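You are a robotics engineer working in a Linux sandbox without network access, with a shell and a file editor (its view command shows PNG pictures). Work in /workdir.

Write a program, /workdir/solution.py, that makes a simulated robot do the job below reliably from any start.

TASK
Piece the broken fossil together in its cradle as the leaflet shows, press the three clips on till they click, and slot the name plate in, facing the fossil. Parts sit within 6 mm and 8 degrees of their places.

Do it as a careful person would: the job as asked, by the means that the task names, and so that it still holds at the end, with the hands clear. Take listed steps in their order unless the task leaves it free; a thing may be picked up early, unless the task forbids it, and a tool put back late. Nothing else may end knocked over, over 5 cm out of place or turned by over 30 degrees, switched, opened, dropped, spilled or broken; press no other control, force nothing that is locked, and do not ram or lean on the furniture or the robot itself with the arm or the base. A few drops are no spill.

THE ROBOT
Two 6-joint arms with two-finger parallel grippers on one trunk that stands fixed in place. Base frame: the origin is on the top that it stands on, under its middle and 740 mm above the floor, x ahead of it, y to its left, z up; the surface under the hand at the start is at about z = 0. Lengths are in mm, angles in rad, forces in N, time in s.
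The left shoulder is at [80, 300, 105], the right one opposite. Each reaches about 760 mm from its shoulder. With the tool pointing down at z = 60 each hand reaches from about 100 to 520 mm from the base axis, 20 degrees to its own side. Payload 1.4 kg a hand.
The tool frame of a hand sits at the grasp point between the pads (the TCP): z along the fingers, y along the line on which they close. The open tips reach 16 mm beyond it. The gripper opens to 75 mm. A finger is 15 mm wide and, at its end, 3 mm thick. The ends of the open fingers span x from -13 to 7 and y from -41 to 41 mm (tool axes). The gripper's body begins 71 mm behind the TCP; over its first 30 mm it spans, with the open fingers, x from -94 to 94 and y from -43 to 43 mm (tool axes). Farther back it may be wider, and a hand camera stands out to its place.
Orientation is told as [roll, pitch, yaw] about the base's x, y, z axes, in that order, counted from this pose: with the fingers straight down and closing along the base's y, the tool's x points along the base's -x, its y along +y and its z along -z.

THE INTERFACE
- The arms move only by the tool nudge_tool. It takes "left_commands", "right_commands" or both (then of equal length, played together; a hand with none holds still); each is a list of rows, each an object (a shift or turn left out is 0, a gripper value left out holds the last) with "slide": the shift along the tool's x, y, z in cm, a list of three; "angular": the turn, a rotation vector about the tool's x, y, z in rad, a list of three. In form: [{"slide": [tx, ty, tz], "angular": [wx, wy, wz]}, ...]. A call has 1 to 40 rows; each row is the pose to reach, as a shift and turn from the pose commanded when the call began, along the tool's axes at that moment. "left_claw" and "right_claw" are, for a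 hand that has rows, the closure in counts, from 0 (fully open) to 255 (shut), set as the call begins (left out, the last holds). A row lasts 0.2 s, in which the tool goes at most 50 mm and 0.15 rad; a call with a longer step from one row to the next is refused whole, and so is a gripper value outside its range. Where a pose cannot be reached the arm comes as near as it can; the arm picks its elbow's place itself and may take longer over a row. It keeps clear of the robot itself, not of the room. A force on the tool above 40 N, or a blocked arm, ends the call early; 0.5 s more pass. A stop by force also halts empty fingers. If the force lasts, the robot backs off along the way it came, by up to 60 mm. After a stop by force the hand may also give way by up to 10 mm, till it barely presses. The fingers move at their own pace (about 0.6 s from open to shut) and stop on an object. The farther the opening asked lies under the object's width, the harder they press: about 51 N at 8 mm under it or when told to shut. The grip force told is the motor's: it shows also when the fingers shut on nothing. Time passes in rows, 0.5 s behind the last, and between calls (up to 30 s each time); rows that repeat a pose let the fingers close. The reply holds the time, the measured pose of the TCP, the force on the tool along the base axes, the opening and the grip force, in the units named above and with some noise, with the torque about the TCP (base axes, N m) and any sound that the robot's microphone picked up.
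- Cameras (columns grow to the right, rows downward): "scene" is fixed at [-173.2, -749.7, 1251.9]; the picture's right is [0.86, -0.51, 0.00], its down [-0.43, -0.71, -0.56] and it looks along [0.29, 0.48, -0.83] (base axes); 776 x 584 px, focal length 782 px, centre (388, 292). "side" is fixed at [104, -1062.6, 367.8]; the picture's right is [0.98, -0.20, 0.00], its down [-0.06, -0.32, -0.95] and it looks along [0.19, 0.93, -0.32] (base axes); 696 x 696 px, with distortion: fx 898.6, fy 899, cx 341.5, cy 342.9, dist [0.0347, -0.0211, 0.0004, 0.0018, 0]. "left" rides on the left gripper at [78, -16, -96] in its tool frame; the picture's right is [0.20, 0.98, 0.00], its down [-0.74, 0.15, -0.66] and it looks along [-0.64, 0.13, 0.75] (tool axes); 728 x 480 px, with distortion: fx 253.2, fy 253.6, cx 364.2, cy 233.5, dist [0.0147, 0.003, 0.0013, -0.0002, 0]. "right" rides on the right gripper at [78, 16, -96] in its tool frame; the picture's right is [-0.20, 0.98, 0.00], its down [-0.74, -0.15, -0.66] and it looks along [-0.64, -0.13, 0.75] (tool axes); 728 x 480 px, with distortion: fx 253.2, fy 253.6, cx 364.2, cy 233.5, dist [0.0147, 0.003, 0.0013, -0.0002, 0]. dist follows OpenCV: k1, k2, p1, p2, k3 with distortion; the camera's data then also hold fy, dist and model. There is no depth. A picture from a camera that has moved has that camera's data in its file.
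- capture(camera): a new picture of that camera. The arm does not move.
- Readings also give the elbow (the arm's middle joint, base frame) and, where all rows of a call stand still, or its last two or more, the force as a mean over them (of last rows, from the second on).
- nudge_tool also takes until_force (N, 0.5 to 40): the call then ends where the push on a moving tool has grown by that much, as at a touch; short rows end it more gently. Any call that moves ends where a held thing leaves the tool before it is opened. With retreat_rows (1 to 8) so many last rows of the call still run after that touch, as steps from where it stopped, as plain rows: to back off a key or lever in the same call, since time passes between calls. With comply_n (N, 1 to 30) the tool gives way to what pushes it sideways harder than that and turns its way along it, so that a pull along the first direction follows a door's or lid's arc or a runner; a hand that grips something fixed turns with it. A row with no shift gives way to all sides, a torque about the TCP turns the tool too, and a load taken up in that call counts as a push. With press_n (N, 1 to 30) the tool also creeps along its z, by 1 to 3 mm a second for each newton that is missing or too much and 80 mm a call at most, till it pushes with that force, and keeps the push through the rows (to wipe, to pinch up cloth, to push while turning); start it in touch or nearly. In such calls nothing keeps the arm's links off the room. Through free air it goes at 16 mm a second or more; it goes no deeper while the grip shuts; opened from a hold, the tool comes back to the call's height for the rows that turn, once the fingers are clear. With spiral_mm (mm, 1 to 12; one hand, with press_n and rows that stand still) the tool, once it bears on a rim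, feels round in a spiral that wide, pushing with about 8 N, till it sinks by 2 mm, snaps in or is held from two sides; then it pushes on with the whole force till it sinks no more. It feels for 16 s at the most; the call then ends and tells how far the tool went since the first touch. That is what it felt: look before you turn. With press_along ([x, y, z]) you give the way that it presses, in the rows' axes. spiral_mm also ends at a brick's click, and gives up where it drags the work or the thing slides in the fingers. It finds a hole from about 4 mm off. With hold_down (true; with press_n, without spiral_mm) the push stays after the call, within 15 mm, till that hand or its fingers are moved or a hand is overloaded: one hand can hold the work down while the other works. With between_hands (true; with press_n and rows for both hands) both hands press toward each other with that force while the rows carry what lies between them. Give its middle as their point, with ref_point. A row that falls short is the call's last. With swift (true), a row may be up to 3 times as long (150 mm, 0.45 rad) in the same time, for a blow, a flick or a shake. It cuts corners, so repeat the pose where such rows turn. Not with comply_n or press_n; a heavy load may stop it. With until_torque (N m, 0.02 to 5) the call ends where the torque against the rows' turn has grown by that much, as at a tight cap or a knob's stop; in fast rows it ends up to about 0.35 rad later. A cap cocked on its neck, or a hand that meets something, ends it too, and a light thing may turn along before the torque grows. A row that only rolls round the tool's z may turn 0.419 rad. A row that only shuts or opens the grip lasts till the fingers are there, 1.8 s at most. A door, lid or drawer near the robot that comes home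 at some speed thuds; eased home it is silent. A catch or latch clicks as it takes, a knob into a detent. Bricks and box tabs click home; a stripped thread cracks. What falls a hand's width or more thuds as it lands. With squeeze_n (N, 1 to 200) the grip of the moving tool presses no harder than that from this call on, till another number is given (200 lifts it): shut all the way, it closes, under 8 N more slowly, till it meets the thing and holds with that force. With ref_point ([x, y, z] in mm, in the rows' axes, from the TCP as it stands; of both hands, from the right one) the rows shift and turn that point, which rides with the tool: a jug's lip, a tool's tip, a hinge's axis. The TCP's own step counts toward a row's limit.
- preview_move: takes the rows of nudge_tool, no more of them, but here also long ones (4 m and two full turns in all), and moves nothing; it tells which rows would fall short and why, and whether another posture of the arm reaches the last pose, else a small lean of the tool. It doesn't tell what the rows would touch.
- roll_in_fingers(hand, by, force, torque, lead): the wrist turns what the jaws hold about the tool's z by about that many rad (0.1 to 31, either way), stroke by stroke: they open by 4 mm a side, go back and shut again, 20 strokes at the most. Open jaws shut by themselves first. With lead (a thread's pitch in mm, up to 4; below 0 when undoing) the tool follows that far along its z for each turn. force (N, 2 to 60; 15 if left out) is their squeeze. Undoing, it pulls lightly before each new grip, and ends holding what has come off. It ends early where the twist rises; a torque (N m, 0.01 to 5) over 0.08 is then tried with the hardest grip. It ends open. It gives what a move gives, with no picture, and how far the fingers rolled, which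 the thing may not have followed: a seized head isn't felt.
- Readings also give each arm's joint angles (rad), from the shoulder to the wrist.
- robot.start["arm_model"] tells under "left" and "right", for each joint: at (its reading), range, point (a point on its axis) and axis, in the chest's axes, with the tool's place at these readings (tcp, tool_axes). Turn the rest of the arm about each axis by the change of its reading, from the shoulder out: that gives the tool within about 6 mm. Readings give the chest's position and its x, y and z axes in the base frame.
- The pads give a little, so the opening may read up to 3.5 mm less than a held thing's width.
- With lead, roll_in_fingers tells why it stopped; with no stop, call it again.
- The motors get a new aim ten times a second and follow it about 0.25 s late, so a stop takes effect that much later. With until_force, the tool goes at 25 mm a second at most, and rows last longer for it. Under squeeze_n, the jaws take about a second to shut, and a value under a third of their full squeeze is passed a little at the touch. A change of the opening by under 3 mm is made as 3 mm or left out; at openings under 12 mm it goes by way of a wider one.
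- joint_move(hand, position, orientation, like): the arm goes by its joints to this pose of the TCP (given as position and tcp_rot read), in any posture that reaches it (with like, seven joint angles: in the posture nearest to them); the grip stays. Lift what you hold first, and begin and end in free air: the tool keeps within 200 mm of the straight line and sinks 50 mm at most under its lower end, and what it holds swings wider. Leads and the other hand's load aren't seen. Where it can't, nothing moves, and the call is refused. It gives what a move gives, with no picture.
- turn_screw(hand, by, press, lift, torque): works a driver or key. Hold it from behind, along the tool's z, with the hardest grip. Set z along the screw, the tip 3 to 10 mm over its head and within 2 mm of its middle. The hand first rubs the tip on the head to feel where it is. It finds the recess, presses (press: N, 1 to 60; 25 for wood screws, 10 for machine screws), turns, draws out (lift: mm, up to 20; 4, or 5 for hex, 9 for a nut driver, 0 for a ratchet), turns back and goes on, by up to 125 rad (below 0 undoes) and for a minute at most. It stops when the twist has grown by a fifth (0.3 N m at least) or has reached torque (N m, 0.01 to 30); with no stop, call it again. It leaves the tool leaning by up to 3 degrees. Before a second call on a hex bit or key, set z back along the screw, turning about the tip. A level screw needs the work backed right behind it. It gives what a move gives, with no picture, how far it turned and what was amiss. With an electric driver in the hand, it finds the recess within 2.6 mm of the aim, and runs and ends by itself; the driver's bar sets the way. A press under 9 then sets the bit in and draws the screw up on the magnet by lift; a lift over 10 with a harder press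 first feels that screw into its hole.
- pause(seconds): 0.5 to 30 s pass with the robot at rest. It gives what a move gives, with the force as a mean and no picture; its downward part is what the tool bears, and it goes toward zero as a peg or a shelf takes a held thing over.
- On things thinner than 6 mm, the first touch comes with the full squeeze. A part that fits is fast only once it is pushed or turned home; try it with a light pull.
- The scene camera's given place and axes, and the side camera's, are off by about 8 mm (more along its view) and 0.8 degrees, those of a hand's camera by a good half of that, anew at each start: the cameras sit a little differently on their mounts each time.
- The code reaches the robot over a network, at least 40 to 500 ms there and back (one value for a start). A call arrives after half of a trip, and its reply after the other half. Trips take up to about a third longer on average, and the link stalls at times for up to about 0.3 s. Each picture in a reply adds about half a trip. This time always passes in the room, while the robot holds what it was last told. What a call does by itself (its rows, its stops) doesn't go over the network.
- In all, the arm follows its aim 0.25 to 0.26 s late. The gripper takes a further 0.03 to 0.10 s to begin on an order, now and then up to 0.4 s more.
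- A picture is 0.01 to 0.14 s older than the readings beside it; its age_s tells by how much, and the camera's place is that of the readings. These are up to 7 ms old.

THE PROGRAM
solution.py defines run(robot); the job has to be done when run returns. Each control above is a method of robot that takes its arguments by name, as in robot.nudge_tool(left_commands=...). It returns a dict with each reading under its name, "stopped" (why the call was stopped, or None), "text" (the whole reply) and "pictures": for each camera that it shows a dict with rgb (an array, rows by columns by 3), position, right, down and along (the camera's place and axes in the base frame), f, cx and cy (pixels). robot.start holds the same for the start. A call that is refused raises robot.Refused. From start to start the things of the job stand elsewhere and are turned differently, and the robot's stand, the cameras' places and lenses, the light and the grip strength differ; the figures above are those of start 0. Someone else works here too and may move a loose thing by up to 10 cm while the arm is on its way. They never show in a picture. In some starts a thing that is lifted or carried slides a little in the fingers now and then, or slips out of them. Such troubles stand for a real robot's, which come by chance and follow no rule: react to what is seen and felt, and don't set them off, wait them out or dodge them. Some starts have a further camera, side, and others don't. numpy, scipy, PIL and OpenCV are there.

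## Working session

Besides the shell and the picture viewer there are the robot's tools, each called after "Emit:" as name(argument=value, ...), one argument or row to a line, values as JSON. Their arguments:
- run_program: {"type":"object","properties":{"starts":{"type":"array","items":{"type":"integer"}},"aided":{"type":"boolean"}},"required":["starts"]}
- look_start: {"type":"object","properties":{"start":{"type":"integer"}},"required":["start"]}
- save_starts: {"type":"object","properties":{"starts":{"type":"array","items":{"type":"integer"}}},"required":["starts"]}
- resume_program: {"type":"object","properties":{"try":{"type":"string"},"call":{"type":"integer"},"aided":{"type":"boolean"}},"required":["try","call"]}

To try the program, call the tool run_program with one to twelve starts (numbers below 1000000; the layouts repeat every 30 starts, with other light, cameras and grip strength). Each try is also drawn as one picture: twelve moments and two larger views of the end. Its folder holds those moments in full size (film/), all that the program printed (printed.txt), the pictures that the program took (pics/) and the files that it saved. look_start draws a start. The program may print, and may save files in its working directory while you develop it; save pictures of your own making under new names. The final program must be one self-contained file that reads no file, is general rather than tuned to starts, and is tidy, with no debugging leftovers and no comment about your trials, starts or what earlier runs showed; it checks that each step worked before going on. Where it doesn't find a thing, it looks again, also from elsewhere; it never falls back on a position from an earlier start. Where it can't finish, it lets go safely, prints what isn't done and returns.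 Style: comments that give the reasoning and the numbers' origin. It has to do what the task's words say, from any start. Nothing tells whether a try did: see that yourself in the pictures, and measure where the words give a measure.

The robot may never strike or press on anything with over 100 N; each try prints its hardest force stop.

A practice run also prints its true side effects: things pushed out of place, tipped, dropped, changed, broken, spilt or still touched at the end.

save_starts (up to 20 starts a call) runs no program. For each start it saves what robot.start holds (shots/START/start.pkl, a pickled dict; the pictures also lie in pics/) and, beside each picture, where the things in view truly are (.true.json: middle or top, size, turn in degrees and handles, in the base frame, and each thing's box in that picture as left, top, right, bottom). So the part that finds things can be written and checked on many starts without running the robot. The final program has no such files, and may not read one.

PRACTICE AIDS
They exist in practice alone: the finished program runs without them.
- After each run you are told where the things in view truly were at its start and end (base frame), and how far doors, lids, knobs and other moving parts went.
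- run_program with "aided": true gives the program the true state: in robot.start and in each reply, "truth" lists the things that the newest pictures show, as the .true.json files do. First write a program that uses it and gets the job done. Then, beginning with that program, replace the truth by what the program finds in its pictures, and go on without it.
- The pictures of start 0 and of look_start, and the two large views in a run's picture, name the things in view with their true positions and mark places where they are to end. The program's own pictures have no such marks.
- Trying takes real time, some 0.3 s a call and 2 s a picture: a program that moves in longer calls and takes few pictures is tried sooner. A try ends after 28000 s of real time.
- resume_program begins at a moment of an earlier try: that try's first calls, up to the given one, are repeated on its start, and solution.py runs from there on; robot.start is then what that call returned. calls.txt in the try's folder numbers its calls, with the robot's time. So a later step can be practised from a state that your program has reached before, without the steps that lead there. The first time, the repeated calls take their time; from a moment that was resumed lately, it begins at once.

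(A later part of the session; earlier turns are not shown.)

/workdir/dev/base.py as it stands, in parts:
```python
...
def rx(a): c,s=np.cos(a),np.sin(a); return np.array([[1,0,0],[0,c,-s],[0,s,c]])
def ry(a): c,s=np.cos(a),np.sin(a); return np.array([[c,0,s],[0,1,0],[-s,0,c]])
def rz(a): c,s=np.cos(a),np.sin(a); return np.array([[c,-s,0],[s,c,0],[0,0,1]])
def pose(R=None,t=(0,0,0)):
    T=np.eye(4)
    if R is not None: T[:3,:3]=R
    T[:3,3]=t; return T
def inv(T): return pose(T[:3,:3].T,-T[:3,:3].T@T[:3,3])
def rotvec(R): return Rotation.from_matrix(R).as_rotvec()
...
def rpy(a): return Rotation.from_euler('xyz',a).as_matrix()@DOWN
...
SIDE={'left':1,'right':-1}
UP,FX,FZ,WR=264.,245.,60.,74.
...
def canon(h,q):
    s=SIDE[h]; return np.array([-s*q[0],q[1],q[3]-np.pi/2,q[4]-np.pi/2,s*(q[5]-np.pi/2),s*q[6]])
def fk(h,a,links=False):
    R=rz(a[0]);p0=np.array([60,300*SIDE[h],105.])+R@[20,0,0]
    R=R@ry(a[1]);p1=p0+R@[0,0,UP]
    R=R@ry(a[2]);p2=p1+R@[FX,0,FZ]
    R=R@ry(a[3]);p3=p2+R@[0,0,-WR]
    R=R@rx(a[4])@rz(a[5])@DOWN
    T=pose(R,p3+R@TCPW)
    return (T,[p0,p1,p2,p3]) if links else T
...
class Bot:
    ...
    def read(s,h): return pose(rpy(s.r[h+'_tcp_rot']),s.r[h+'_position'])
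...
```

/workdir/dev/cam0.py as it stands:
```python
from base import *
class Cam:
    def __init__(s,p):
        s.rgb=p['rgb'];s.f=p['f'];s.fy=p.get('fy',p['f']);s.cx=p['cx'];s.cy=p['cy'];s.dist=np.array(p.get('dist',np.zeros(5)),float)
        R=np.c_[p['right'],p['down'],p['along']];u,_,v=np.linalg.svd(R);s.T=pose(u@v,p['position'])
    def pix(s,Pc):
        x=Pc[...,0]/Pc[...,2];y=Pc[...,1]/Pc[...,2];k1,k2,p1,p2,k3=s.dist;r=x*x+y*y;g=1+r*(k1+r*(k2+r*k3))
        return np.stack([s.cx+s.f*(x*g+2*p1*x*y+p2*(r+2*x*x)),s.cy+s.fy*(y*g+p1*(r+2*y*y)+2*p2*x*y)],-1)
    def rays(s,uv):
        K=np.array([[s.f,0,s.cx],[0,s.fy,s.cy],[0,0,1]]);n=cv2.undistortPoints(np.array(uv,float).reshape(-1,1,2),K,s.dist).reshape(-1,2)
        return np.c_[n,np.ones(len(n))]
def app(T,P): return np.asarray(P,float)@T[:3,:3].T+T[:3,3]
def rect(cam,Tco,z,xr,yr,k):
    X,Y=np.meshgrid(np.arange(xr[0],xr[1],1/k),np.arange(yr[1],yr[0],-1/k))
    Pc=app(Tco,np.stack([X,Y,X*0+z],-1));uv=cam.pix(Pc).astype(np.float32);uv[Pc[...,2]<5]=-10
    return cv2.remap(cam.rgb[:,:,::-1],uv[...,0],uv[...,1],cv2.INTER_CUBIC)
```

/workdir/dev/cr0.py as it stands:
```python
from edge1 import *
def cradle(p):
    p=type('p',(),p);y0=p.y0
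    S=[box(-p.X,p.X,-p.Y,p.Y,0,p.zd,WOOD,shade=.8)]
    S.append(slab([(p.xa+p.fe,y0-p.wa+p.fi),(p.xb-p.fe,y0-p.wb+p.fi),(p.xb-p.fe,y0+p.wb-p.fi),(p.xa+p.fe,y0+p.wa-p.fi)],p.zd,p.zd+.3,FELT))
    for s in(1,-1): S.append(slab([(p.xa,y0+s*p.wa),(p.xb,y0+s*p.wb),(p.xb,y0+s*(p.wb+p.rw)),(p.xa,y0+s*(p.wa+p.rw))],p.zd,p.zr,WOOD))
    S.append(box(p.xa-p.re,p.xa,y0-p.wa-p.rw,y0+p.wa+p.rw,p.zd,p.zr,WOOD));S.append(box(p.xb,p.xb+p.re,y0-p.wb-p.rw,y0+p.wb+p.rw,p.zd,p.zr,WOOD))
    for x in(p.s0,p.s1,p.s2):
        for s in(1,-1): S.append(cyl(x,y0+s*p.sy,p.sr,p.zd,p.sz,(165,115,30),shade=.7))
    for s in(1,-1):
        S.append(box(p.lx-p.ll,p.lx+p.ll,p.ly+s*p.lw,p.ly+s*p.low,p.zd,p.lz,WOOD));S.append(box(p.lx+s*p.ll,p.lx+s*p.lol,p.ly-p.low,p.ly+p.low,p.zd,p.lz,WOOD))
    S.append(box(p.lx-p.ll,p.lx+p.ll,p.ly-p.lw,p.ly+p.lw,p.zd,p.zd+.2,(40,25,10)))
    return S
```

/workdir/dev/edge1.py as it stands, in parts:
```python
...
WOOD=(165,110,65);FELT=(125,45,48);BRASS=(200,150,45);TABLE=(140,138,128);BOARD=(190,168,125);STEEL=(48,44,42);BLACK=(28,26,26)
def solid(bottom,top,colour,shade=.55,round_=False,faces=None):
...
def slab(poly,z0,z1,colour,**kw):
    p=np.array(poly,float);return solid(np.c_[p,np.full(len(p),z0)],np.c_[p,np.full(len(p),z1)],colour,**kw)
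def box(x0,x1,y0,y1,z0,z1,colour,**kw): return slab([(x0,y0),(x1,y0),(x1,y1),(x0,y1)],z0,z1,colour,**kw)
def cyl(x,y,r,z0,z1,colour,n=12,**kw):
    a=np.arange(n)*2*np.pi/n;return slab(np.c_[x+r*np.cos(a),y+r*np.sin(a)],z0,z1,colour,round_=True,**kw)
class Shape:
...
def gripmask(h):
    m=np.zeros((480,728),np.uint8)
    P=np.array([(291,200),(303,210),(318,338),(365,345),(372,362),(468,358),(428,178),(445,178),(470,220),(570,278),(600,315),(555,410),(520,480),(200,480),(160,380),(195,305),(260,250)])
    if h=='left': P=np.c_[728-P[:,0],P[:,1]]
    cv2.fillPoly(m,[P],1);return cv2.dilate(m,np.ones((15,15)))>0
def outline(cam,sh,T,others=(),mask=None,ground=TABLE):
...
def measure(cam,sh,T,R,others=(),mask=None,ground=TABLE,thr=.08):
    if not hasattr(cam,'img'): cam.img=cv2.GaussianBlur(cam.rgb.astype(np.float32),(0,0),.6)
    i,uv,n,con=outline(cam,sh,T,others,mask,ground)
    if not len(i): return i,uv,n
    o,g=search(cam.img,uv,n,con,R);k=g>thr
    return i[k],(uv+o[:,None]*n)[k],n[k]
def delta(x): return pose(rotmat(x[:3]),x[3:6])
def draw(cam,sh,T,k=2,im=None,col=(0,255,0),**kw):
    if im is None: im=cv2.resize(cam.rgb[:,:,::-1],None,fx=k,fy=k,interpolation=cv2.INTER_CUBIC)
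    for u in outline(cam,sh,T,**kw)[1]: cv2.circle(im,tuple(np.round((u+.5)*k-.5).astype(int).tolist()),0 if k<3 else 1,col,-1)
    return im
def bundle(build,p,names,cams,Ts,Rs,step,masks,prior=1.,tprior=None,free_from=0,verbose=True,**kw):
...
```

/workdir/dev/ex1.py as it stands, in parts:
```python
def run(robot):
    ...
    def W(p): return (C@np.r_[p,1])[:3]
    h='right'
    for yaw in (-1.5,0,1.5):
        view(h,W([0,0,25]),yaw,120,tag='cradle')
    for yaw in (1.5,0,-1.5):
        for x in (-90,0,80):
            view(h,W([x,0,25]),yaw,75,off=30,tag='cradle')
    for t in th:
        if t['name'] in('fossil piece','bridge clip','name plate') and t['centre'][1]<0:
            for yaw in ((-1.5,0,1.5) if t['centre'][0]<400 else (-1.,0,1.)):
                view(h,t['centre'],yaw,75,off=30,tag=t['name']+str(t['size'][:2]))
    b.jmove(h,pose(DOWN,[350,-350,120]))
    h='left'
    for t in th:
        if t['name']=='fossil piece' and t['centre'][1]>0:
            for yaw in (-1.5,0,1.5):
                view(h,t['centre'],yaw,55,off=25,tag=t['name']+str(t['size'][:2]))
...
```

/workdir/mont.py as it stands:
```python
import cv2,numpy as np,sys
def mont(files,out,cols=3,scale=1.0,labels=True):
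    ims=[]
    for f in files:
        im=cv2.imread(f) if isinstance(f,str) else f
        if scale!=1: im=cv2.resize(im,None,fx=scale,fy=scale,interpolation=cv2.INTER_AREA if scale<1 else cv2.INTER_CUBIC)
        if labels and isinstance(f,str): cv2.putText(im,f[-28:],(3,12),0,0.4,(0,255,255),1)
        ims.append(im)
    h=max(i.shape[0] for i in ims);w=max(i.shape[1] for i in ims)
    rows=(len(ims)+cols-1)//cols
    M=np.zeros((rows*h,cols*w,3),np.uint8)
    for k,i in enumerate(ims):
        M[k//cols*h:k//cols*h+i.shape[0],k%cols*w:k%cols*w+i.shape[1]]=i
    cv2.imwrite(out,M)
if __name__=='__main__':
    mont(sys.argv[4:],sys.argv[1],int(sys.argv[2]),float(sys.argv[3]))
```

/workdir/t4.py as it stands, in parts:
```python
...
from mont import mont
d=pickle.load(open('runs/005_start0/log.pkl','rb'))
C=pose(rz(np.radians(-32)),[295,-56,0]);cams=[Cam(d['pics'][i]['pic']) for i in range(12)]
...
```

```bash
cd /workdir && cat > t6.py <<'E'
import sys;sys.path.insert(0,'dev')
from cr0 import *
from mont import mont
p,_=pickle.load(open('cr3.pkl','rb'));p.update(re=5,zr=31,xa=-141)
sh=Shape(cradle(p),3)
def coarse(c,T,mask):
    r=c.rgb.astype(np.float32)+4
    red=np.clip((np.log(r[...,0]/r[...,1])-.55)/.2,0,1)*np.clip((np.log(r[...,2]/r[...,1])+.3)/.15,0,1);wood=np.clip((np.log(r[...,0]/r[...,2])-.4)/.2,0,1)*(1-red)
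    f=np.dstack([red*2-1,wood*2-1]);f[mask]=0
    X,Y=np.meshgrid(np.arange(-180,181,2.),np.arange(-90,91,2.));inb=(abs(X)<158)&(abs(Y)<66);fe=(abs(X)<140)&(abs(Y+8)<18.5+X*.045)
    tp=np.dstack([np.where(fe,3,-1)*inb,np.where(inb&~fe,1,-1)]).astype(np.float32)
    X,Y=np.meshgrid(np.arange(-220,221,2.),np.arange(-130,131,2.));best=(-1e9,)
    for a in np.radians(np.arange(-8,8.1,1)):
        Pc=app(T@pose(rz(a)),np.dstack([X,Y,X*0+26]));uv=c.pix(Pc).astype(np.float32);uv[(Pc[...,2]<5)|(np.hypot(Pc[...,0],Pc[...,1])>2*Pc[...,2])]=-10
        m=cv2.matchTemplate(cv2.remap(f,uv[...,0],uv[...,1],1),tp,cv2.TM_CCORR);j,i=np.unravel_index(m.argmax(),m.shape)
        if m.max()>best[0]: best=(m.max(),T@pose(rz(a))@pose(None,[i*2-40,j*2-40,0]))
    return best[1]
out=[]
for run,cp in(('006_start0',(295,-56,-32)),('006_start6',(315,-97,177)),('006_start17',(258,-39,-43))):
    d=pickle.load(open(f'runs/{run}/log.pkl','rb'));C=pose(rz(np.radians(cp[2])),[cp[0],cp[1],0])
    for k,pc in enumerate(d['pics']):
        if pc['tag']!='cradle': continue
        c=Cam(pc['pic']);m=gripmask(pc['h']);T=coarse(c,inv(c.T)@C,m)
        _,(T,)=bundle(cradle,p,[],[c],[T],[14,14,10,10,8,6,5,4,3,3,2,2],3,[m],verbose=False)
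        n=len(outline(c,sh,T,mask=m)[0]);i,uv,nn=measure(c,sh,T,3,mask=m);r=((c.pix(app(T,sh.P[i]))-uv)*nn).sum(1)
        out.append(dict(run=run,k=k,h=pc['h'],T=T,C=C,q=(abs(r)<.8).sum()/n,n=n));del c.img
pickle.dump(out,open('crfits.pkl','wb'))
print(np.array([o['q'] for o in out]).round(2))
E
time python3 t6.py
```

```text
[0.53 0.46 0.9  0.45 0.71 0.83 0.47 0.76 0.66 0.52 0.43 0.86 0.51 0.85 0.34 0.73 0.34 0.93 0.86 0.82 0.83 0.3  0.18 0.36 0.78 0.85 0.83 0.9  0.77 0.85 0.76
 0.38 0.75 0.22 0.6  0.77 0.52 0.58 0.34 0.74 0.77 0.39 0.32 0.79 0.42 0.24 0.29 0.83 0.53 0.44 0.54 0.54 0.34 0.49 0.85 0.41 0.32 0.79 0.73 0.77 0.66 0.66
 0.23 0.73 0.81 0.77 0.56 0.61 0.71 0.7  0.53 0.71 0.78 0.74 0.72 0.66 0.57 0.7  0.5  0.3  0.75 0.82 0.73 0.49 0.64 0.68 0.37 0.71 0.44 0.71 0.64 0.59 0.68
 0.7  0.5  0.44 0.7  0.37 0.29 0.59 0.57 0.88 0.67 0.59 0.7  0.85 0.79 0.65 0.68 0.75 0.71 0.56 0.63 0.74 0.67 0.78 0.74 0.55 0.72 0.77 0.74 0.6  0.77 0.75
 0.77 0.44 0.72 0.65 0.66 0.41 0.89 0.6  0.72 0.91 0.89 0.87 0.65 0.92 0.83 0.36 0.67 0.87 0.81 0.86 0.81 0.85 0.79 0.9  0.89 0.77 0.88 0.76 0.78 0.78 0.74
 0.77 0.85 0.87 0.54 0.86 0.77 0.74 0.71 0.69 0.74 0.66 0.8  0.73 0.7  0.86 0.71 0.82 0.76 0.4  0.77 0.56 0.8  0.74 0.46 0.72 0.87 0.75 0.8  0.65 0.81 0.8
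 0.52 0.79 0.34 0.73 0.74 0.72 0.92 0.8  0.73 0.89]
real	1m6.588s
user	2m8.217s
sys	0m0.935s
```

```bash
cd /workdir && cat > dev/am0.py <<'E'
from cr0 import *
def Tread(pc): h=pc['h'];return pose(rpy(pc['r'][h+'_tcp_rot']),pc['r'][h+'_position'])
def axes(h,a):
    R=rz(a[0]);b=np.array([60,300*SIDE[h],105.]);p0=b+R@[20,0,0];y=R[:,1]
    R=R@ry(a[1]);p1=p0+R@[0,0,UP];R=R@ry(a[2]);p2=p1+R@[FX,0,FZ];R=R@ry(a[3]);p3=p2+R@[0,0,-WR];x=R[:,0];R=R@rx(a[4])
    return np.array([b,p0,p1,p2,p3,p3]),np.array([[0,0,1],y,y,y,x,R[:,2]])
def grav(h,a):
    P,A=axes(h,a);T=fk(h,a)
    com=[((P[1]+P[2])/2,1.4,1),((P[2]+P[3])/2,1.0,2),((P[3]+P[4])/2,.45,3),(P[4],.35,4),(app(T,[-35,0,-105]),.8,5)]
    return np.array([sum(np.cross(c-P[j],[0,0,-9.81*m])@A[j] for c,m,l in com if l>=j)/1000 for j in range(6)])
def camtrue(pc,x):
    h=pc['h'];a=canon(h,pc['r'][h+'_joint angles']);g=grav(h,a);Tr=Tread(pc);M=inv(Tr)@Cam(pc['pic']).T
    da=x[:6]+x[12:18]*g+x[18:24]*np.tanh(g/np.array([1,.3,.3,.1,.05,.02]))+x[30:36]*a
    return delta(x[24:30])@fk(h,a+da)@inv(fk(h,a))@Tr@M@delta(x[6:12])
def terr(A,B): E=inv(A)@B;return np.r_[rotvec(E[:3,:3]),E[:3,3]]
def armfit(pcs,Tw,sig,x0=None):
    def f(x): return np.r_[np.concatenate([terr(camtrue(pc,x*sig),T)/[.004,.004,.004,.7,.7,.7] for pc,T in zip(pcs,Tw)]),x*.5]
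    r=least_squares(f,np.zeros(len(sig)) if x0 is None else x0/sig,loss='soft_l1',max_nfev=12);return r.x*sig,r.fun[:6*len(pcs)].reshape(-1,6)*[.004*57.3,.004*57.3,.004*57.3,.7,.7,.7]
E
cat > t7.py <<'E'
import sys;sys.path.insert(0,'dev')
from am0 import *
out=pickle.load(open('crfits.pkl','rb'));D={r:pickle.load(open(f'runs/{r}/log.pkl','rb')) for r in set(o['run'] for o in out)}
p,_=pickle.load(open('cr3.pkl','rb'));p.update(re=5,zr=31,xa=-141);sh=Shape(cradle(p),3)
sig=np.r_[[.04]*6,[.01]*3,[4]*3,[.005]*3,[.02,.04,.04],[1e-9]*6,[1e-9]*2,.01,1,1,1,[1e-9]*6]
for r in sorted(D):
  for h in SIDE:
    O=[o for o in out if o['run']==r and o['h']==h];G=[o for o in O if o['q']>.72]
    x,res=armfit([D[r]['pics'][o['k']] for o in G],[o['C']@inv(o['T']) for o in G],sig)
    print(r,h,len(G),np.median(abs(res),0));print('  ',np.degrees(x[:9]),x[9:12],np.degrees(x[12:18]))
    for o in O:
        pc=D[r]['pics'][o['k']];c=Cam(pc['pic']);m=gripmask(h);T=inv(camtrue(pc,x))@o['C']
        _,(T,)=bundle(cradle,p,[],[c],[T],[8,8,6,6,5,4,3,3,2,2],3,[m],verbose=False)
        n=len(outline(c,sh,T,mask=m)[0]);i,uv,nn=measure(c,sh,T,3,mask=m);rr=((c.pix(app(T,sh.P[i]))-uv)*nn).sum(1);q=(abs(rr)<.8).sum()/n
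        if q>o['q']: o['q']=q;o['T']=T
    print(np.sort([o['q'] for o in O]).round(2)[::3])
pickle.dump(out,open('crfits.pkl','wb'))
G=[o for o in out if o['q']>.7][::2]
names=[k for k in p if k not in('X','Y','zf','lz')]
p,Ts=bundle(cradle,p,names,[Cam(D[o['run']]['pics'][o['k']]['pic']) for o in G],[o['T'] for o in G],[4]*3+[3]*5+[2]*5,3,[gripmask(o['h']) for o in G])
pickle.dump((p,Ts),open('cr4.pkl','wb'))
E
time python3 t7.py
```

```text
006_start0 left 12 [0.137 0.126 0.086 0.447 0.646 0.817]
   [ 2.334 -0.348  1.988  3.182  0.784 -0.648  0.262 -0.217 -0.135] [-1.312  0.209  6.287] [ 0.     0.073 -0.282  0.918  0.704 -0.266]
[0.64 0.66 0.66 0.72 0.74 0.76 0.77 0.77 0.78 0.8  0.81]
006_start0 right 18 [0.19  0.149 0.174 0.474 0.797 0.733]
   [ 1.919 -0.305 -0.284 -2.837  2.005  0.146 -0.123  0.068  0.034] [-0.52   1.211 -2.337] [ 0.     0.078 -0.067  1.324  0.634 -1.146]
[0.7  0.73 0.74 0.77 0.78 0.83 0.83 0.85 0.86 0.87 0.9 ]
006_start17 left 22 [0.24  0.152 0.123 0.709 0.613 1.066]
   [-0.876  0.635  2.089 -1.316  0.57  -0.086  0.094 -0.12   0.056] [-0.252  2.925 -7.566] [ 0.    -0.01  -0.364  0.607 -0.614 -1.6  ]
[0.65 0.68 0.7  0.72 0.73 0.74 0.77 0.79 0.8  0.81 0.87]
006_start17 right 26 [0.169 0.219 0.116 0.603 0.511 0.362]
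   [ 3.399 -0.149 -1.319 -3.613 -2.012 -2.658 -0.409 -0.085  0.132] [-0.232 -5.352  4.654] [-0.     0.028  0.2    0.411 -0.08  -1.547]
[0.6  0.72 0.76 0.78 0.78 0.81 0.83 0.86 0.87 0.89 0.91 0.94]
006_start6 left 12 [0.398 0.288 0.333 0.307 2.189 1.701]
   [ 0.203  0.261  1.583 -0.469  0.044  1.682 -0.367  0.027  0.067] [-2.73  -3.736 -9.978] [-0.     0.082 -0.203  0.725  0.622 -3.005]
[0.6  0.66 0.67 0.71 0.72 0.74 0.74 0.77 0.77 0.84]
006_start6 right 5 [0.059 0.144 0.184 0.69  0.411 0.706]
   [-2.934 -1.698  1.702  3.682 -1.206  3.415  0.853 -0.327 -0.763] [ 2.592 -0.555 -2.228] [-0.     0.097 -0.148  1.401  1.213 -0.43 ]
[0.5  0.64 0.67 0.68 0.7  0.71 0.73 0.74 0.75 0.76 0.78]
0.26 54494 {'zd': 25.61, 'zf': 22.5, 'zr': 30.57, 'y0': -8.09, 'xa': -142.52, 'xb': 141.79, 'wa': 12.6, 'wb': 25.38, 'rw': 4.65, 're': 6.92, 's0': -94.77, 's1': -0.53, 's2': 93.77, 'sy': 38.62, 'sr': 2.56, 'sz': 31.85, 'lx': -0.66, 'ly': 56.02, 'lw': 3.52, 'll': 36.2, 'low': 7.18, 'lol': 41.09, 'lz': 35.0, 'X': 158.0, 'Y': 66.0, 'fi': 1.04, 'fe': 0.59}
real	1m19.404s
user	2m6.216s
sys	0m1.309s
```

```bash
cd /workdir && cat > t8.py <<'E'
import sys;sys.path.insert(0,'dev')
from am0 import *
from mont import mont
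out=pickle.load(open('crfits.pkl','rb'));D={r:pickle.load(open(f'runs/{r}/log.pkl','rb')) for r in set(o['run'] for o in out)}
p,Ts=pickle.load(open('cr4.pkl','rb'));G=[o for o in out if o['q']>.7][::2];sh=Shape(cradle(p),2.5)
ims=[]
for P in([141,-8,28],[-142,-8,28],[93,-46,28],[30,56,30]):
    sc=[]
    for o,T in zip(G,Ts):
        c=Cam(D[o['run']]['pics'][o['k']]['pic']);Pc=app(T,P);u=c.pix(Pc);e=inv(T)[:3,3]-P
        ok=Pc[2]>30 and 50<u[0]<670 and 35<u[1]<440 and not gripmask(o['h'])[int(u[1]),int(u[0])]
        sc.append(Pc[2]+e[2]/np.linalg.norm(e)*60 if ok else 1e9)
    for j in np.argsort(sc)[:2]:
        o=G[j];T=Ts[j];c=Cam(D[o['run']]['pics'][o['k']]['pic']);u=c.pix(app(T,P)).astype(int);k=5
        ims.append(draw(c,sh,T,k)[(u[1]-35)*k:(u[1]+35)*k,(u[0]-45)*k:(u[0]+45)*k])
mont(ims,'v/a.png',4,1)
E
time python3 t8.py
```

```text
real	0m1.216s
user	0m1.326s
sys	0m0.443s
```

View /workdir/v/a.png

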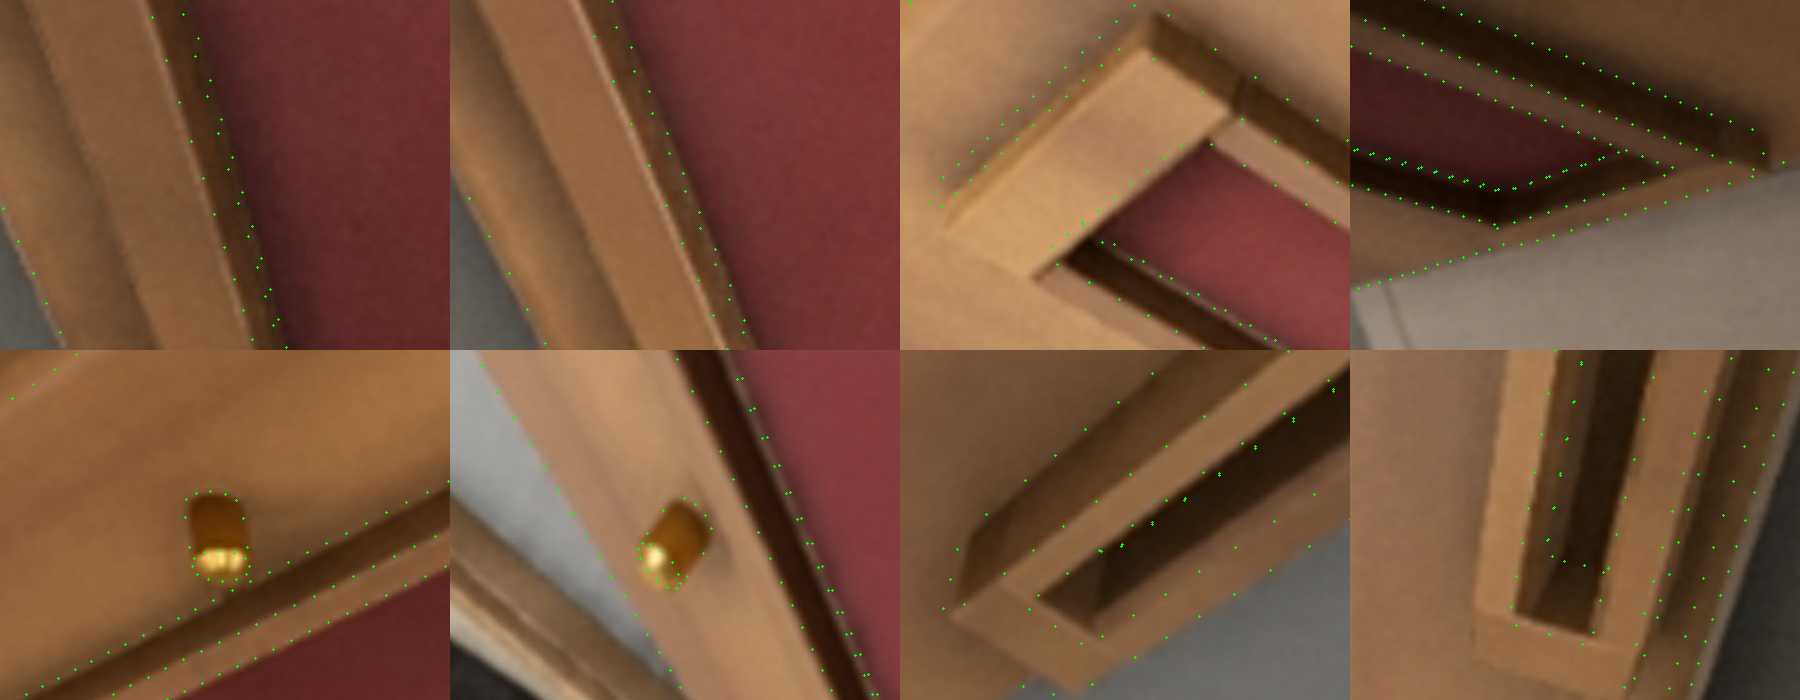

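```bash
cd /workdir && cat > dev/cr0.py <<'E'
from edge1 import *
def rect4(x,y,z): return [(-x,-y,z),(x,-y,z),(x,y,z),(-x,y,z)]
def cradle(p):
    p=type('p',(),p);y0=p.y0
    S=[box(-p.X,p.X,-p.Y,p.Y,0,p.zd-p.bv,WOOD,shade=.8),solid(rect4(p.X,p.Y,p.zd-p.bv),rect4(p.X-p.bv,p.Y-p.bv,p.zd),WOOD,shade=.8)]
    S.append(slab([(p.xa+p.fe,y0-p.wa+p.fi),(p.xb-p.fe,y0-p.wb+p.fi),(p.xb-p.fe,y0+p.wb-p.fi),(p.xa+p.fe,y0+p.wa-p.fi)],p.zd,p.zd+.3,FELT))
    for s in(1,-1): S.append(slab([(p.xa,y0+s*p.wa),(p.xb,y0+s*p.wb),(p.xb,y0+s*(p.wb+p.rw)),(p.xa,y0+s*(p.wa+p.rw))],p.zd,p.zr,WOOD))
    S.append(box(p.xa-p.re,p.xa,y0-p.wa-p.rw,y0+p.wa+p.rw,p.zd,p.ze,WOOD));S.append(box(p.xb,p.xb+p.re,y0-p.wb-p.rw,y0+p.wb+p.rw,p.zd,p.ze,WOOD))
    for x in(p.s0,p.s1,p.s2):
        for s in(1,-1): S.append(cyl(x,y0+s*p.sy,p.sr,p.zd,p.sz,(130,80,20),shade=.9,faces={1:(220,180,80)}))
    for s in(1,-1):
        S.append(box(p.lx-p.ll,p.lx+p.ll,p.ly+s*p.lw,p.ly+s*p.low,p.zd,p.lz,WOOD));S.append(box(p.lx+s*p.ll,p.lx+s*p.lol,p.ly-p.low,p.ly+p.low,p.zd,p.lz,WOOD))
    return S
E
cat > t9.py <<'E'
import sys;sys.path.insert(0,'dev')
from am0 import *
out=pickle.load(open('crfits.pkl','rb'));D={r:pickle.load(open(f'runs/{r}/log.pkl','rb')) for r in set(o['run'] for o in out)}
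p,_=pickle.load(open('cr4.pkl','rb'));p.update(bv=1.5,ze=31,re=6,xa=-141,xb=141,zd=26,zr=31,sz=32,lz=35.4);p.pop('zf')
names=[k for k in p if k not in('X','Y','zd')]
G=[o for o in out if o['q']>.66]
p,Ts=bundle(cradle,p,names,[Cam(D[o['run']]['pics'][o['k']]['pic']) for o in G],[o['T'] for o in G],[4]*3+[3]*5+[2]*8,3,[gripmask(o['h']) for o in G])
for o,T in zip(G,Ts): o['T']=T
pickle.dump((p,G),open('cr5.pkl','wb'))
E
time python3 t9.py; cat > t10.py <<'E'
import sys;sys.path.insert(0,'dev')
from am0 import *
p,G=pickle.load(open('cr5.pkl','rb'));D={r:pickle.load(open(f'runs/{r}/log.pkl','rb')) for r in set(o['run'] for o in G)}
z=[1e-9]
for name,sig in dict(base=np.r_[[.04]*6,[.01]*3,[4]*3,[.005]*3,[.02,.04,.04],z*6,z*2,.01,1,1,1,z*6],
   back=np.r_[[.04]*6,[.01]*3,[4]*3,[.005]*3,[.02,.04,.04],[.02]*6,z*2,.01,1,1,1,z*6],
   scale=np.r_[[.04]*6,[.01]*3,[4]*3,[.005]*3,[.02,.04,.04],z*6,[.01]*2,.01,3,3,3,[.02]*6]).items():
 for r in sorted(D)[:2]:
  for h in SIDE:
    O=[o for o in G if o['run']==r and o['h']==h]
    x,res=armfit([D[r]['pics'][o['k']] for o in O],[o['C']@inv(o['T']) for o in O],sig)
    print(name,r,h,len(O),np.median(abs(res),0).round(2),np.degrees(x[:9]).round(1),x[9:12].round(1),np.degrees(x[12:18]).round(2),np.degrees(x[18:24]).round(2) if name=='back' else (x[30:36],np.degrees(x[24:27]).round(1),x[27:30].round(1)) if name=='scale' else '')
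E
time python3 t10.py
```

```text
0.25 131020 {'zd': 26.0, 'zr': 30.86, 'y0': -8.16, 'xa': -141.7, 'xb': 141.15, 'wa': 12.52, 'wb': 25.23, 'rw': 4.67, 're': 7.36, 's0': -94.16, 's1': -0.44, 's2': 93.42, 'sy': 38.46, 'sr': 2.33, 'sz': 32.07, 'lx': -0.49, 'ly': 55.65, 'lw': 3.52, 'll': 35.86, 'low': 7.19, 'lol': 40.87, 'lz': 35.2, 'X': 158.0, 'Y': 66.0, 'fi': 1.09, 'fe': 0.48, 'bv': 0.72, 'ze': 31.2}
base 006_start0 left 28 [0.13 0.13 0.15 0.37 0.83 0.7 ] [ 3.2 -0.7  3.2  3.1  0.4 -0.4 -0.1 -0.1 -0.1] [-1.5  0.7  4.5] [ 0.    0.05 -0.36  0.77  0.06  1.83] 
base 006_start0 right 33 [0.15 0.15 0.13 0.83 0.57 0.53] [ 1.7 -0.9 -1.8 -3.   2.3  0.  -0.3  0.1 -0. ] [-0.4  1.4 -2.5] [-0.    0.12  0.31  0.29  0.33  1.48] 
base 006_start17 left 31 [0.12 0.16 0.13 0.56 0.62 0.57] [-0.6 -0.3  3.  -1.6  0.5  0.   0.1 -0.1  0.1] [-0.2  2.6 -7.3] [-0.    0.05 -0.39  0.67  0.27  0.96] 
base 006_start17 right 33 [0.23 0.18 0.11 0.64 0.63 0.4 ] [ 2.9 -0.9 -0.6 -4.3 -2.  -2.8 -0.4 -0.1  0.2] [ 0.1 -3.4  3.7] [ 0.    0.05  0.28  0.04 -0.23 -1.49] 
back 006_start0 left 28 [0.12 0.13 0.13 0.36 0.82 0.68] [ 3.2 -0.6  2.7  3.1  0.3 -0.4 -0.1 -0.1 -0.1] [-1.5  0.7  4.5] [-0.    0.05 -0.38  0.77 -0.47 -3.75] [ 0.   -0.14  0.61  0.04  0.11  0.24]
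back 006_start0 right 33 [0.16 0.21 0.13 0.67 0.56 0.48] [ 1.7 -0.7 -1.6 -3.   2.3  0.1 -0.3  0.  -0. ] [-0.3  1.4 -2.5] [-0.    0.12  0.33 -0.03  0.07 -0.52] [ 0.   -0.18 -0.37  0.16  0.06  0.08]
back 006_start17 left 31 [0.13 0.15 0.13 0.55 0.63 0.64] [-0.6 -0.2  2.4 -1.7  0.5  0.   0.1 -0.1  0.1] [-0.2  2.6 -7.3] [-0.    0.05 -0.37  0.51  0.76 -1.54] [ 0.   -0.06  0.54  0.12 -0.09  0.1 ]
back 006_start17 right 33 [0.18 0.19 0.12 0.55 0.69 0.4 ] [ 3.  -0.6 -0.8 -4.3 -1.9 -2.7 -0.4 -0.1  0.2] [ 0.1 -3.5  3.8] [ 0.    0.05  0.36 -0.42 -0.87 -1.41] [ 0.   -0.16 -0.21  0.19  0.16  0.01]
scale 006_start0 left 28 [0.16 0.09 0.12 0.67 0.58 0.56] [ 2.2  0.9  2.5  3.5 -0.2 -0.3 -0.1 -0.  -0.1] [-1.2 -0.2  4.7] [-0.   -0.06 -0.21  0.62  2.1   3.04] (array([ 0.004,  0.015, -0.001, -0.003,  0.008, -0.001]), array([-0.7, -1.5, -1.6]), array([12.4, -1.1, -2. ]))
scale 006_start0 right 33 [0.11 0.16 0.14 0.77 0.49 0.47] [ 0.1  1.  -1.9 -3.   2.9 -0.  -0.3  0.  -0. ] [-0.6  0.9 -2. ] [-0.   -0.07  0.31 -0.28  1.38  3.65] (array([ 0.   ,  0.026,  0.004, -0.01 ,  0.001,  0.001]), array([ 0.1, -1.2, -1. ]), array([-5. , -1.3, -0.4]))
scale 006_start17 left 31 [0.1  0.08 0.09 0.46 0.34 0.36] [ 0.1  0.2  4.  -1.5 -0.3  0.1  0.1  0.   0.1] [ 0.1  1.4 -6.8] [-0.    0.21 -0.57  1.82  5.1   1.16] (array([ 0.002, -0.015,  0.011,  0.021,  0.028, -0.002]), array([-0.7, -1.6, -0.1]), array([0.7, 0.5, 3.8]))
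scale 006_start17 right 33 [0.12 0.13 0.1  0.68 0.53 0.3 ] [ 1.3  0.9 -0.1 -4.1 -1.3 -2.8 -0.4 -0.1  0.1] [-0.1 -4.9  4.6] [-0.    0.01  0.17  0.41  2.38 -0.83] (array([-0.002,  0.009,  0.01 ,  0.012,  0.009, -0.   ]), array([ 0.4, -1.4, -1. ]), array([-6.6, -0.7,  5.3]))
real	0m31.972s
user	0m59.061s
sys	0m1.167s

real	1m47.361s
user	1m47.378s
sys	0m0.159s
```

```bash
cd /workdir && cat > t10.py <<'E'
import sys;sys.path.insert(0,'dev')
from am0 import *
p,G=pickle.load(open('cr5.pkl','rb'));D={r:pickle.load(open(f'runs/{r}/log.pkl','rb')) for r in set(o['run'] for o in G)}
def prep(pc):
    h=pc['h'];a=canon(h,pc['r'][h+'_joint angles']);return h,a,grav(h,a),inv(fk(h,a))@Cam(pc['pic']).T
def model(pp,x):
    h,a,g,M=pp;da=x[:6]+x[12:18]*g+x[18:24]*np.tanh(g/np.array([1,.3,.3,.1,.05,.02]))
    T=fk(h,a+da)@M@delta(x[6:12]);T=delta(x[24:30])@T;return T
def jac(pp,x):
    h,a,g,M=pp;T=model(pp,x);P,A=axes(h,a+x[:6]);R=T[:3,:3];Jq=np.c_[A@R,np.cross(A,T[:3,3]-P)@R].T;E=np.eye(3)
    return T,np.c_[Jq,np.eye(6),Jq*g,Jq*np.tanh(g/np.array([1,.3,.3,.1,.05,.02])),np.c_[E@R,np.cross(E,T[:3,3])@R].T,np.c_[0*E,E@R].T]
z=[1e-9]
for name,sig in dict(base=np.r_[[.04]*6,[.01]*3,[4]*3,[.005]*3,[.02,.04,.04],z*6,z*2,.01,1,1,1,z],
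   scale=np.r_[[.04]*6,[.01]*3,[4]*3,[.005]*3,[.02,.04,.04],z*6,z*2,.01,1,1,1,.03],
   back=np.r_[[.04]*6,[.01]*3,[4]*3,[.005]*3,[.02,.04,.04],[.02]*6,z*2,.01,1,1,1,.03],
   tilt=np.r_[[.04]*6,[.01]*3,[4]*3,[.005]*3,[.02,.04,.04],z*6,[.02]*3,5,5,5,.03]).items():
 for r in sorted(D):
  for h in SIDE:
    O=[o for o in G if o['run']==r and o['h']==h];PP=[prep(D[r]['pics'][o['k']]) for o in O];x=np.zeros(31);W=1/np.array([.003]*3+[.6]*3)
    for it in range(12):
        H=np.diag(1/sig**2);g=-x/sig**2;res=[]
        for o,pp in zip(O,PP):
            T,J=jac(pp,x);Tm=o['C']@inv(o['T']);v=Tm[:3,3]-o['C'][:3,3]-[0,0,26];Tm[:3,3]+=x[30]*v;J=np.c_[J,np.r_[0,0,0,-v@T[:3,:3]]]
            e=terr(T,Tm);res.append(e);w=W**2/(1+(it>2)*((e*W)**2).sum()/12);H+=J.T@(J*w[:,None]);g+=J.T@(w*e)
        x+=np.linalg.solve(H,g)
    print(name,r[4:],h[0],len(O),(np.median(np.abs(res),0)*([57.3]*3+[1]*3)).round(2),np.degrees(x[:6]).round(1),x[9:12].round(1),np.degrees(x[13:18]).round(2),'s%.3f'%x[30],np.degrees(x[19:24]).round(2) if name=='back' else (np.degrees(x[24:27]).round(1),x[27:30].round(1)) if name=='tilt' else '')
E
time python3 t10.py | sed 's/  */ /g; s/array//g'
```

```text
base start0 l 28 [0.18 0.16 0.15 0.5 0.69 0.74] [ 3. -0.3 2.6 3.1 0.3 -0.6] [-1.2 0.5 4.4] [ 0.04 -0.27 0.67 -0.03 1.5 ] s-0.000 
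base start0 r 33 [0.18 0.13 0.16 0.73 0.83 0.55] [ 1.4 -1.1 -0.4 -3.1 2.3 -0.3] [-0.9 1.8 -3. ] [0.11 0.08 0.39 0.21 1.35] s-0.000 
base start17 l 31 [0.14 0.15 0.13 0.6 0.6 0.58] [-0.6 -0.4 2.1 -1.5 0.5 -0.1] [-0.3 2.5 -7. ] [ 0.06 -0.25 0.62 0.29 0.51] s-0.000 
base start17 r 33 [0.24 0.18 0.1 0.7 0.53 0.46] [ 2.7 -1.2 -0. -4. -1.9 -2.9] [-0.1 -3.2 3.5] [ 0.07 0.17 0.17 -0.17 -1.15] s-0.000 
base start6 l 27 [0.29 0.12 0.11 0.58 1.4 1.31] [ 0.2 -0.3 1.9 -0.5 0. 1.8] [-2.8 -5.1 -7. ] [ 0.04 -0.16 0.48 0.36 0.14] s0.000 
base start6 r 27 [0.12 0.14 0.09 0.67 0.52 0.42] [-2.9 -0.7 1.8 3.3 -1.3 2.6] [-1.6 -0.7 -6.1] [ 0.02 -0.13 0.95 0.62 -0.65] s-0.000 
scale start0 l 28 [0.17 0.17 0.15 0.62 0.82 0.82] [ 3. -0.2 2.4 3.1 0.3 -0.6] [-1.3 0.5 4.7] [ 0.03 -0.25 0.7 -0.06 1.46] s-0.003 
scale start0 r 33 [0.16 0.14 0.16 0.75 0.7 0.58] [ 1.4 -1.1 -0.3 -3.1 2.3 -0.4] [-0.9 1.7 -1.7] [0.11 0.09 0.35 0.26 1.79] s-0.009 
scale start17 l 31 [0.13 0.14 0.12 0.57 0.44 0.37] [-0.7 -0.3 1.6 -1.4 0.5 -0.1] [-0.3 2.4 -5.6] [ 0.05 -0.18 0.61 0.26 0.74] s-0.010 
scale start17 r 33 [0.24 0.18 0.1 0.47 0.64 0.43] [ 2.7 -1.2 0. -4.1 -1.9 -3.2] [-0.5 -3.4 4.4] [ 0.07 0.16 0.14 -0.1 -0.67] s-0.007 
scale start6 l 27 [0.29 0.12 0.11 0.6 1.39 1.27] [ 0.2 -0.3 1.9 -0.5 0. 1.8] [-2.8 -5.1 -7.1] [ 0.04 -0.16 0.48 0.35 0.12] s0.001 
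scale start6 r 27 [0.14 0.15 0.1 0.57 0.58 0.42] [-2.9 -0.7 1.5 3.3 -1.3 2.9] [-0.8 -0.8 -4.9] [ 0.02 -0.07 0.91 0.67 -0.63] s-0.009 
back start0 l 28 [0.18 0.13 0.15 0.59 0.75 0.8 ] [ 3. -0.2 2. 3.1 0.3 -0.6] [-1.3 0.4 4.6] [ 0.04 -0.27 0.69 -0.61 -0.51] s-0.003 [-0.06 0.51 0.04 0.12 0.13]
back start0 r 33 [0.18 0.18 0.16 0.55 0.73 0.55] [ 1.4 -0.9 -0.3 -3.1 2.3 -0.3] [-0.8 1.6 -1.7] [ 0.11 0.1 0.11 -0.28 0.13] s-0.008 [-0.22 -0.08 0.12 0.12 0.11]
back start17 l 31 [0.12 0.15 0.11 0.47 0.39 0.37] [-0.7 -0.2 1.3 -1.6 0.5 -0. ] [-0.3 2.4 -5.5] [ 0.04 -0.16 0.36 0.89 -0.67] s-0.011 [-0.04 0.32 0.21 -0.12 0.07]
back start17 r 33 [0.21 0.18 0.1 0.55 0.64 0.5 ] [ 2.7 -1. -0.1 -4. -1.9 -3.1] [-0.5 -3.4 4.4] [ 0.07 0.19 -0.1 -0.7 -0.47] s-0.007 [-0.24 -0.03 0.1 0.14 -0.01]
back start6 l 27 [0.3 0.11 0.11 0.59 1.39 1.25] [ 0.3 -0.2 1.6 0. 0. 1.8] [-2.8 -5.1 -7.1] [ 0.04 -0.17 0.52 0.24 -0.05] s0.001 [-0.06 0.41 -0.51 0.02 0.01]
back start6 r 27 [0.12 0.17 0.11 0.57 0.72 0.41] [-2.9 -0.8 1.2 3.3 -1.3 2.9] [-0.8 -0.8 -4.9] [ 0.02 -0.09 0.76 0.12 -0.09] s-0.009 [ 0.11 0.31 0.08 0.14 -0.03]
tilt start0 l 28 [0.16 0.1 0.1 0.62 0.69 0.58] [ 2.4 0.4 2.4 3.6 -0.2 -0.2] [-0.7 0.1 5.1] [ 0.05 -0.27 0.82 0.66 2.25] s-0.005 (([-0.5, -1.2, -1.9]), ([ 9. , 0.1, -2.7]))
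tilt start0 r 33 [0.1 0.13 0.13 0.82 0.48 0.51] [ 0.2 -0. 0.5 -3.3 3. -0.1] [-0.5 1.4 -1.5] [0.08 0. 0.46 1.25 2.04] s-0.008 (([ 0. , -1.3, -1. ]), ([-3.7, -0.8, -0.4]))
tilt start17 l 31 [0.11 0.07 0.11 0.56 0.33 0.35] [ 0. 0.6 1.8 -1.3 -0.3 0.1] [ 0.1 2.2 -5.4] [ 0.05 -0.2 0.69 0.98 2.37] s-0.010 (([-0.4, -1.4, -0.1]), ([ 0.6, 0.4, -1.2]))
tilt start17 r 33 [0.12 0.16 0.1 0.59 0.41 0.35] [ 1.3 0. 0.9 -4.3 -1.3 -2.9] [-0.2 -4. 4.9] [0.04 0.07 0.27 1.12 0.43] s-0.007 (([ 0.3, -1.3, -1. ]), ([-5.2, 1.1, 2.5]))
tilt start6 l 27 [0.26 0.16 0.15 0.7 1.3 1.08] [ 0.3 0.2 2.4 -1.1 -0.7 2.1] [-2.6 -5.9 -7.2] [ 0.01 -0.21 0.58 0.06 0.62] s0.006 (([ 0.7, -0.5, -0.1]), ([1.5, 4.2, 1.6]))
tilt start6 r 27 [0.11 0.12 0.08 0.66 0.5 0.32] [-2. -0.1 1.7 4.1 -1.1 3.1] [-0.3 -1.2 -4.4] [ 0.05 -0.18 1.14 1.7 -0.56] s-0.011 (([ 0.4, -1. , 2.4]), ([10.2, 1. , -4. ]))
real	0m3.351s
user	0m3.381s
sys	0m0.171s
```

```bash
cd /workdir && cat > t11.py <<'E'
import sys;sys.path.insert(0,'dev')
from am0 import *
p,G=pickle.load(open('cr5.pkl','rb'));D={r:pickle.load(open(f'runs/{r}/log.pkl','rb')) for r in set(o['run'] for o in G)}
for k in 'y0 xa xb wa wb s0 s1 s2 ly ll lol X Y'.split(): p[k]*=.988
for k in 'xa xb s0 s1 s2 lx'.split(): p[k]+=.44
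p.update(sy=38,s1=0,y0=-8,bv=1.5)
names=[k for k in p if k not in('sy','s1','y0','zd')]
for o in G: o['T'][:3,3]=o['T'][:3,3]+.012*(o['T'][:3,:3]@[0,0,26]-0)-.012*(o['T'][:3,:3]@[0,0,26]+o['T'][:3,3])-.012*o['T'][:3,:3]@[0,0,26]
p,Ts=bundle(cradle,p,names,[Cam(D[o['run']]['pics'][o['k']]['pic']) for o in G],[o['T'] for o in G],[4]*4+[3]*5+[2]*8,3,[gripmask(o['h']) for o in G])
for o,T in zip(G,Ts): o['T']=T
pickle.dump((p,G),open('cr6.pkl','wb'))
src=open('t10.py').read().split('z=[1e-9]')[0].split('\n',3)[3];exec(src)
open('dev/am1.py','w').write('from am0 import *\n'+src)
z=[1e-9];sig=np.r_[[.04]*6,[.01]*3,[4]*3,[.005]*3,[.02,.04,.04],z*6,[.02]*3,3,3,3];X={}
for r in sorted(D):
  for h in SIDE:
    O=[o for o in G if o['run']==r and o['h']==h];PP=[prep(D[r]['pics'][o['k']]) for o in O];x=np.zeros(30);W=1/np.array([.003]*3+[.6]*3)
    for it in range(12):
        H=np.diag(1/sig**2);g=-x/sig**2;res=[]
        for o,pp in zip(O,PP):
            T,J=jac(pp,x);Tm=o['C']@inv(o['T'])
            e=terr(T,Tm);res.append(e);w=W**2/(1+(it>2)*((e*W)**2).sum()/12);H+=J.T@(J*w[:,None]);g+=J.T@(w*e)
        x+=np.linalg.solve(H,g)
    X[r,h]=x;print((np.median(np.abs(res),0)*([57.3]*3+[1]*3)).round(2),np.degrees(x[24:27]).round(1))
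pickle.dump(X,open('armx.pkl','wb'))
E
python3 t11.py; cat > t12.py <<'E'
import sys;sys.path.insert(0,'dev')
from am1 import *
from mont import mont
X=pickle.load(open('armx.pkl','rb'));d=pickle.load(open('runs/005_start0/log.pkl','rb'))
th=sorted([t for t in d['start']['truth'] if t['name']=='fossil piece'],key=lambda t:t['size'][1]);o=[]
for t in th:
    P=pose(rz(np.radians(t['yaw'])),t['centre'][:2]+[0]);c=[]
    for pc in d['pics']:
        if pc['tag']=='fossil piece'+str(t['size'][:2]):
            T=inv(model(prep(pc),X['006_start0',pc['h']]))@P;e=inv(T)[:3,3];c.append((abs(e[1])<abs(e[0]),rect(Cam(pc['pic']),T,31,(-35,35),(-35,35),5)))
    im=sorted(c,key=lambda a:a[0])[-1][1]
    for v in range(-30,31,10):
        for u in range(-30,31,10): cv2.circle(im,((u+35)*5,(35-v)*5),1,(0,255,0),-1)
    cv2.putText(im,str(t['size']),(3,15),0,.5,(0,255,255));o.append(im)
mont(o,'v/a.png',5,1)
E
python3 t12.py
```

```text
0.25 129347 {'zd': 26.0, 'zr': 30.85, 'y0': -8.0, 'xa': -140.55, 'xb': 140.36, 'wa': 12.34, 'wb': 24.92, 'rw': 4.61, 're': 7.54, 's0': -93.13, 's1': 0.0, 's2': 92.99, 'sy': 38.0, 'sr': 2.3, 'sz': 32.03, 'lx': -0.03, 'ly': 55.02, 'lw': 3.48, 'll': 35.53, 'low': 7.1, 'lol': 40.46, 'lz': 35.1, 'X': 157.05, 'Y': 65.17, 'fi': 1.06, 'fe': 0.57, 'bv': 0.77, 'ze': 31.05}
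[0.12 0.11 0.15 0.58 0.65 0.41] [-0.5 -1.2 -2.7]
[0.15 0.16 0.13 0.99 0.66 0.64] [-0.2 -1.1 -1.4]
[0.07 0.08 0.1  0.45 0.31 0.35] [-0.2 -1.4 -0.3]
[0.09 0.15 0.1  0.34 0.36 0.39] [ 0.1 -1.  -1.5]
[0.14 0.13 0.11 0.58 0.88 0.78] [ 0.3 -0.9 -0.3]
[0.1  0.08 0.09 0.68 0.67 0.29] [ 0.  -0.7  3. ]
```

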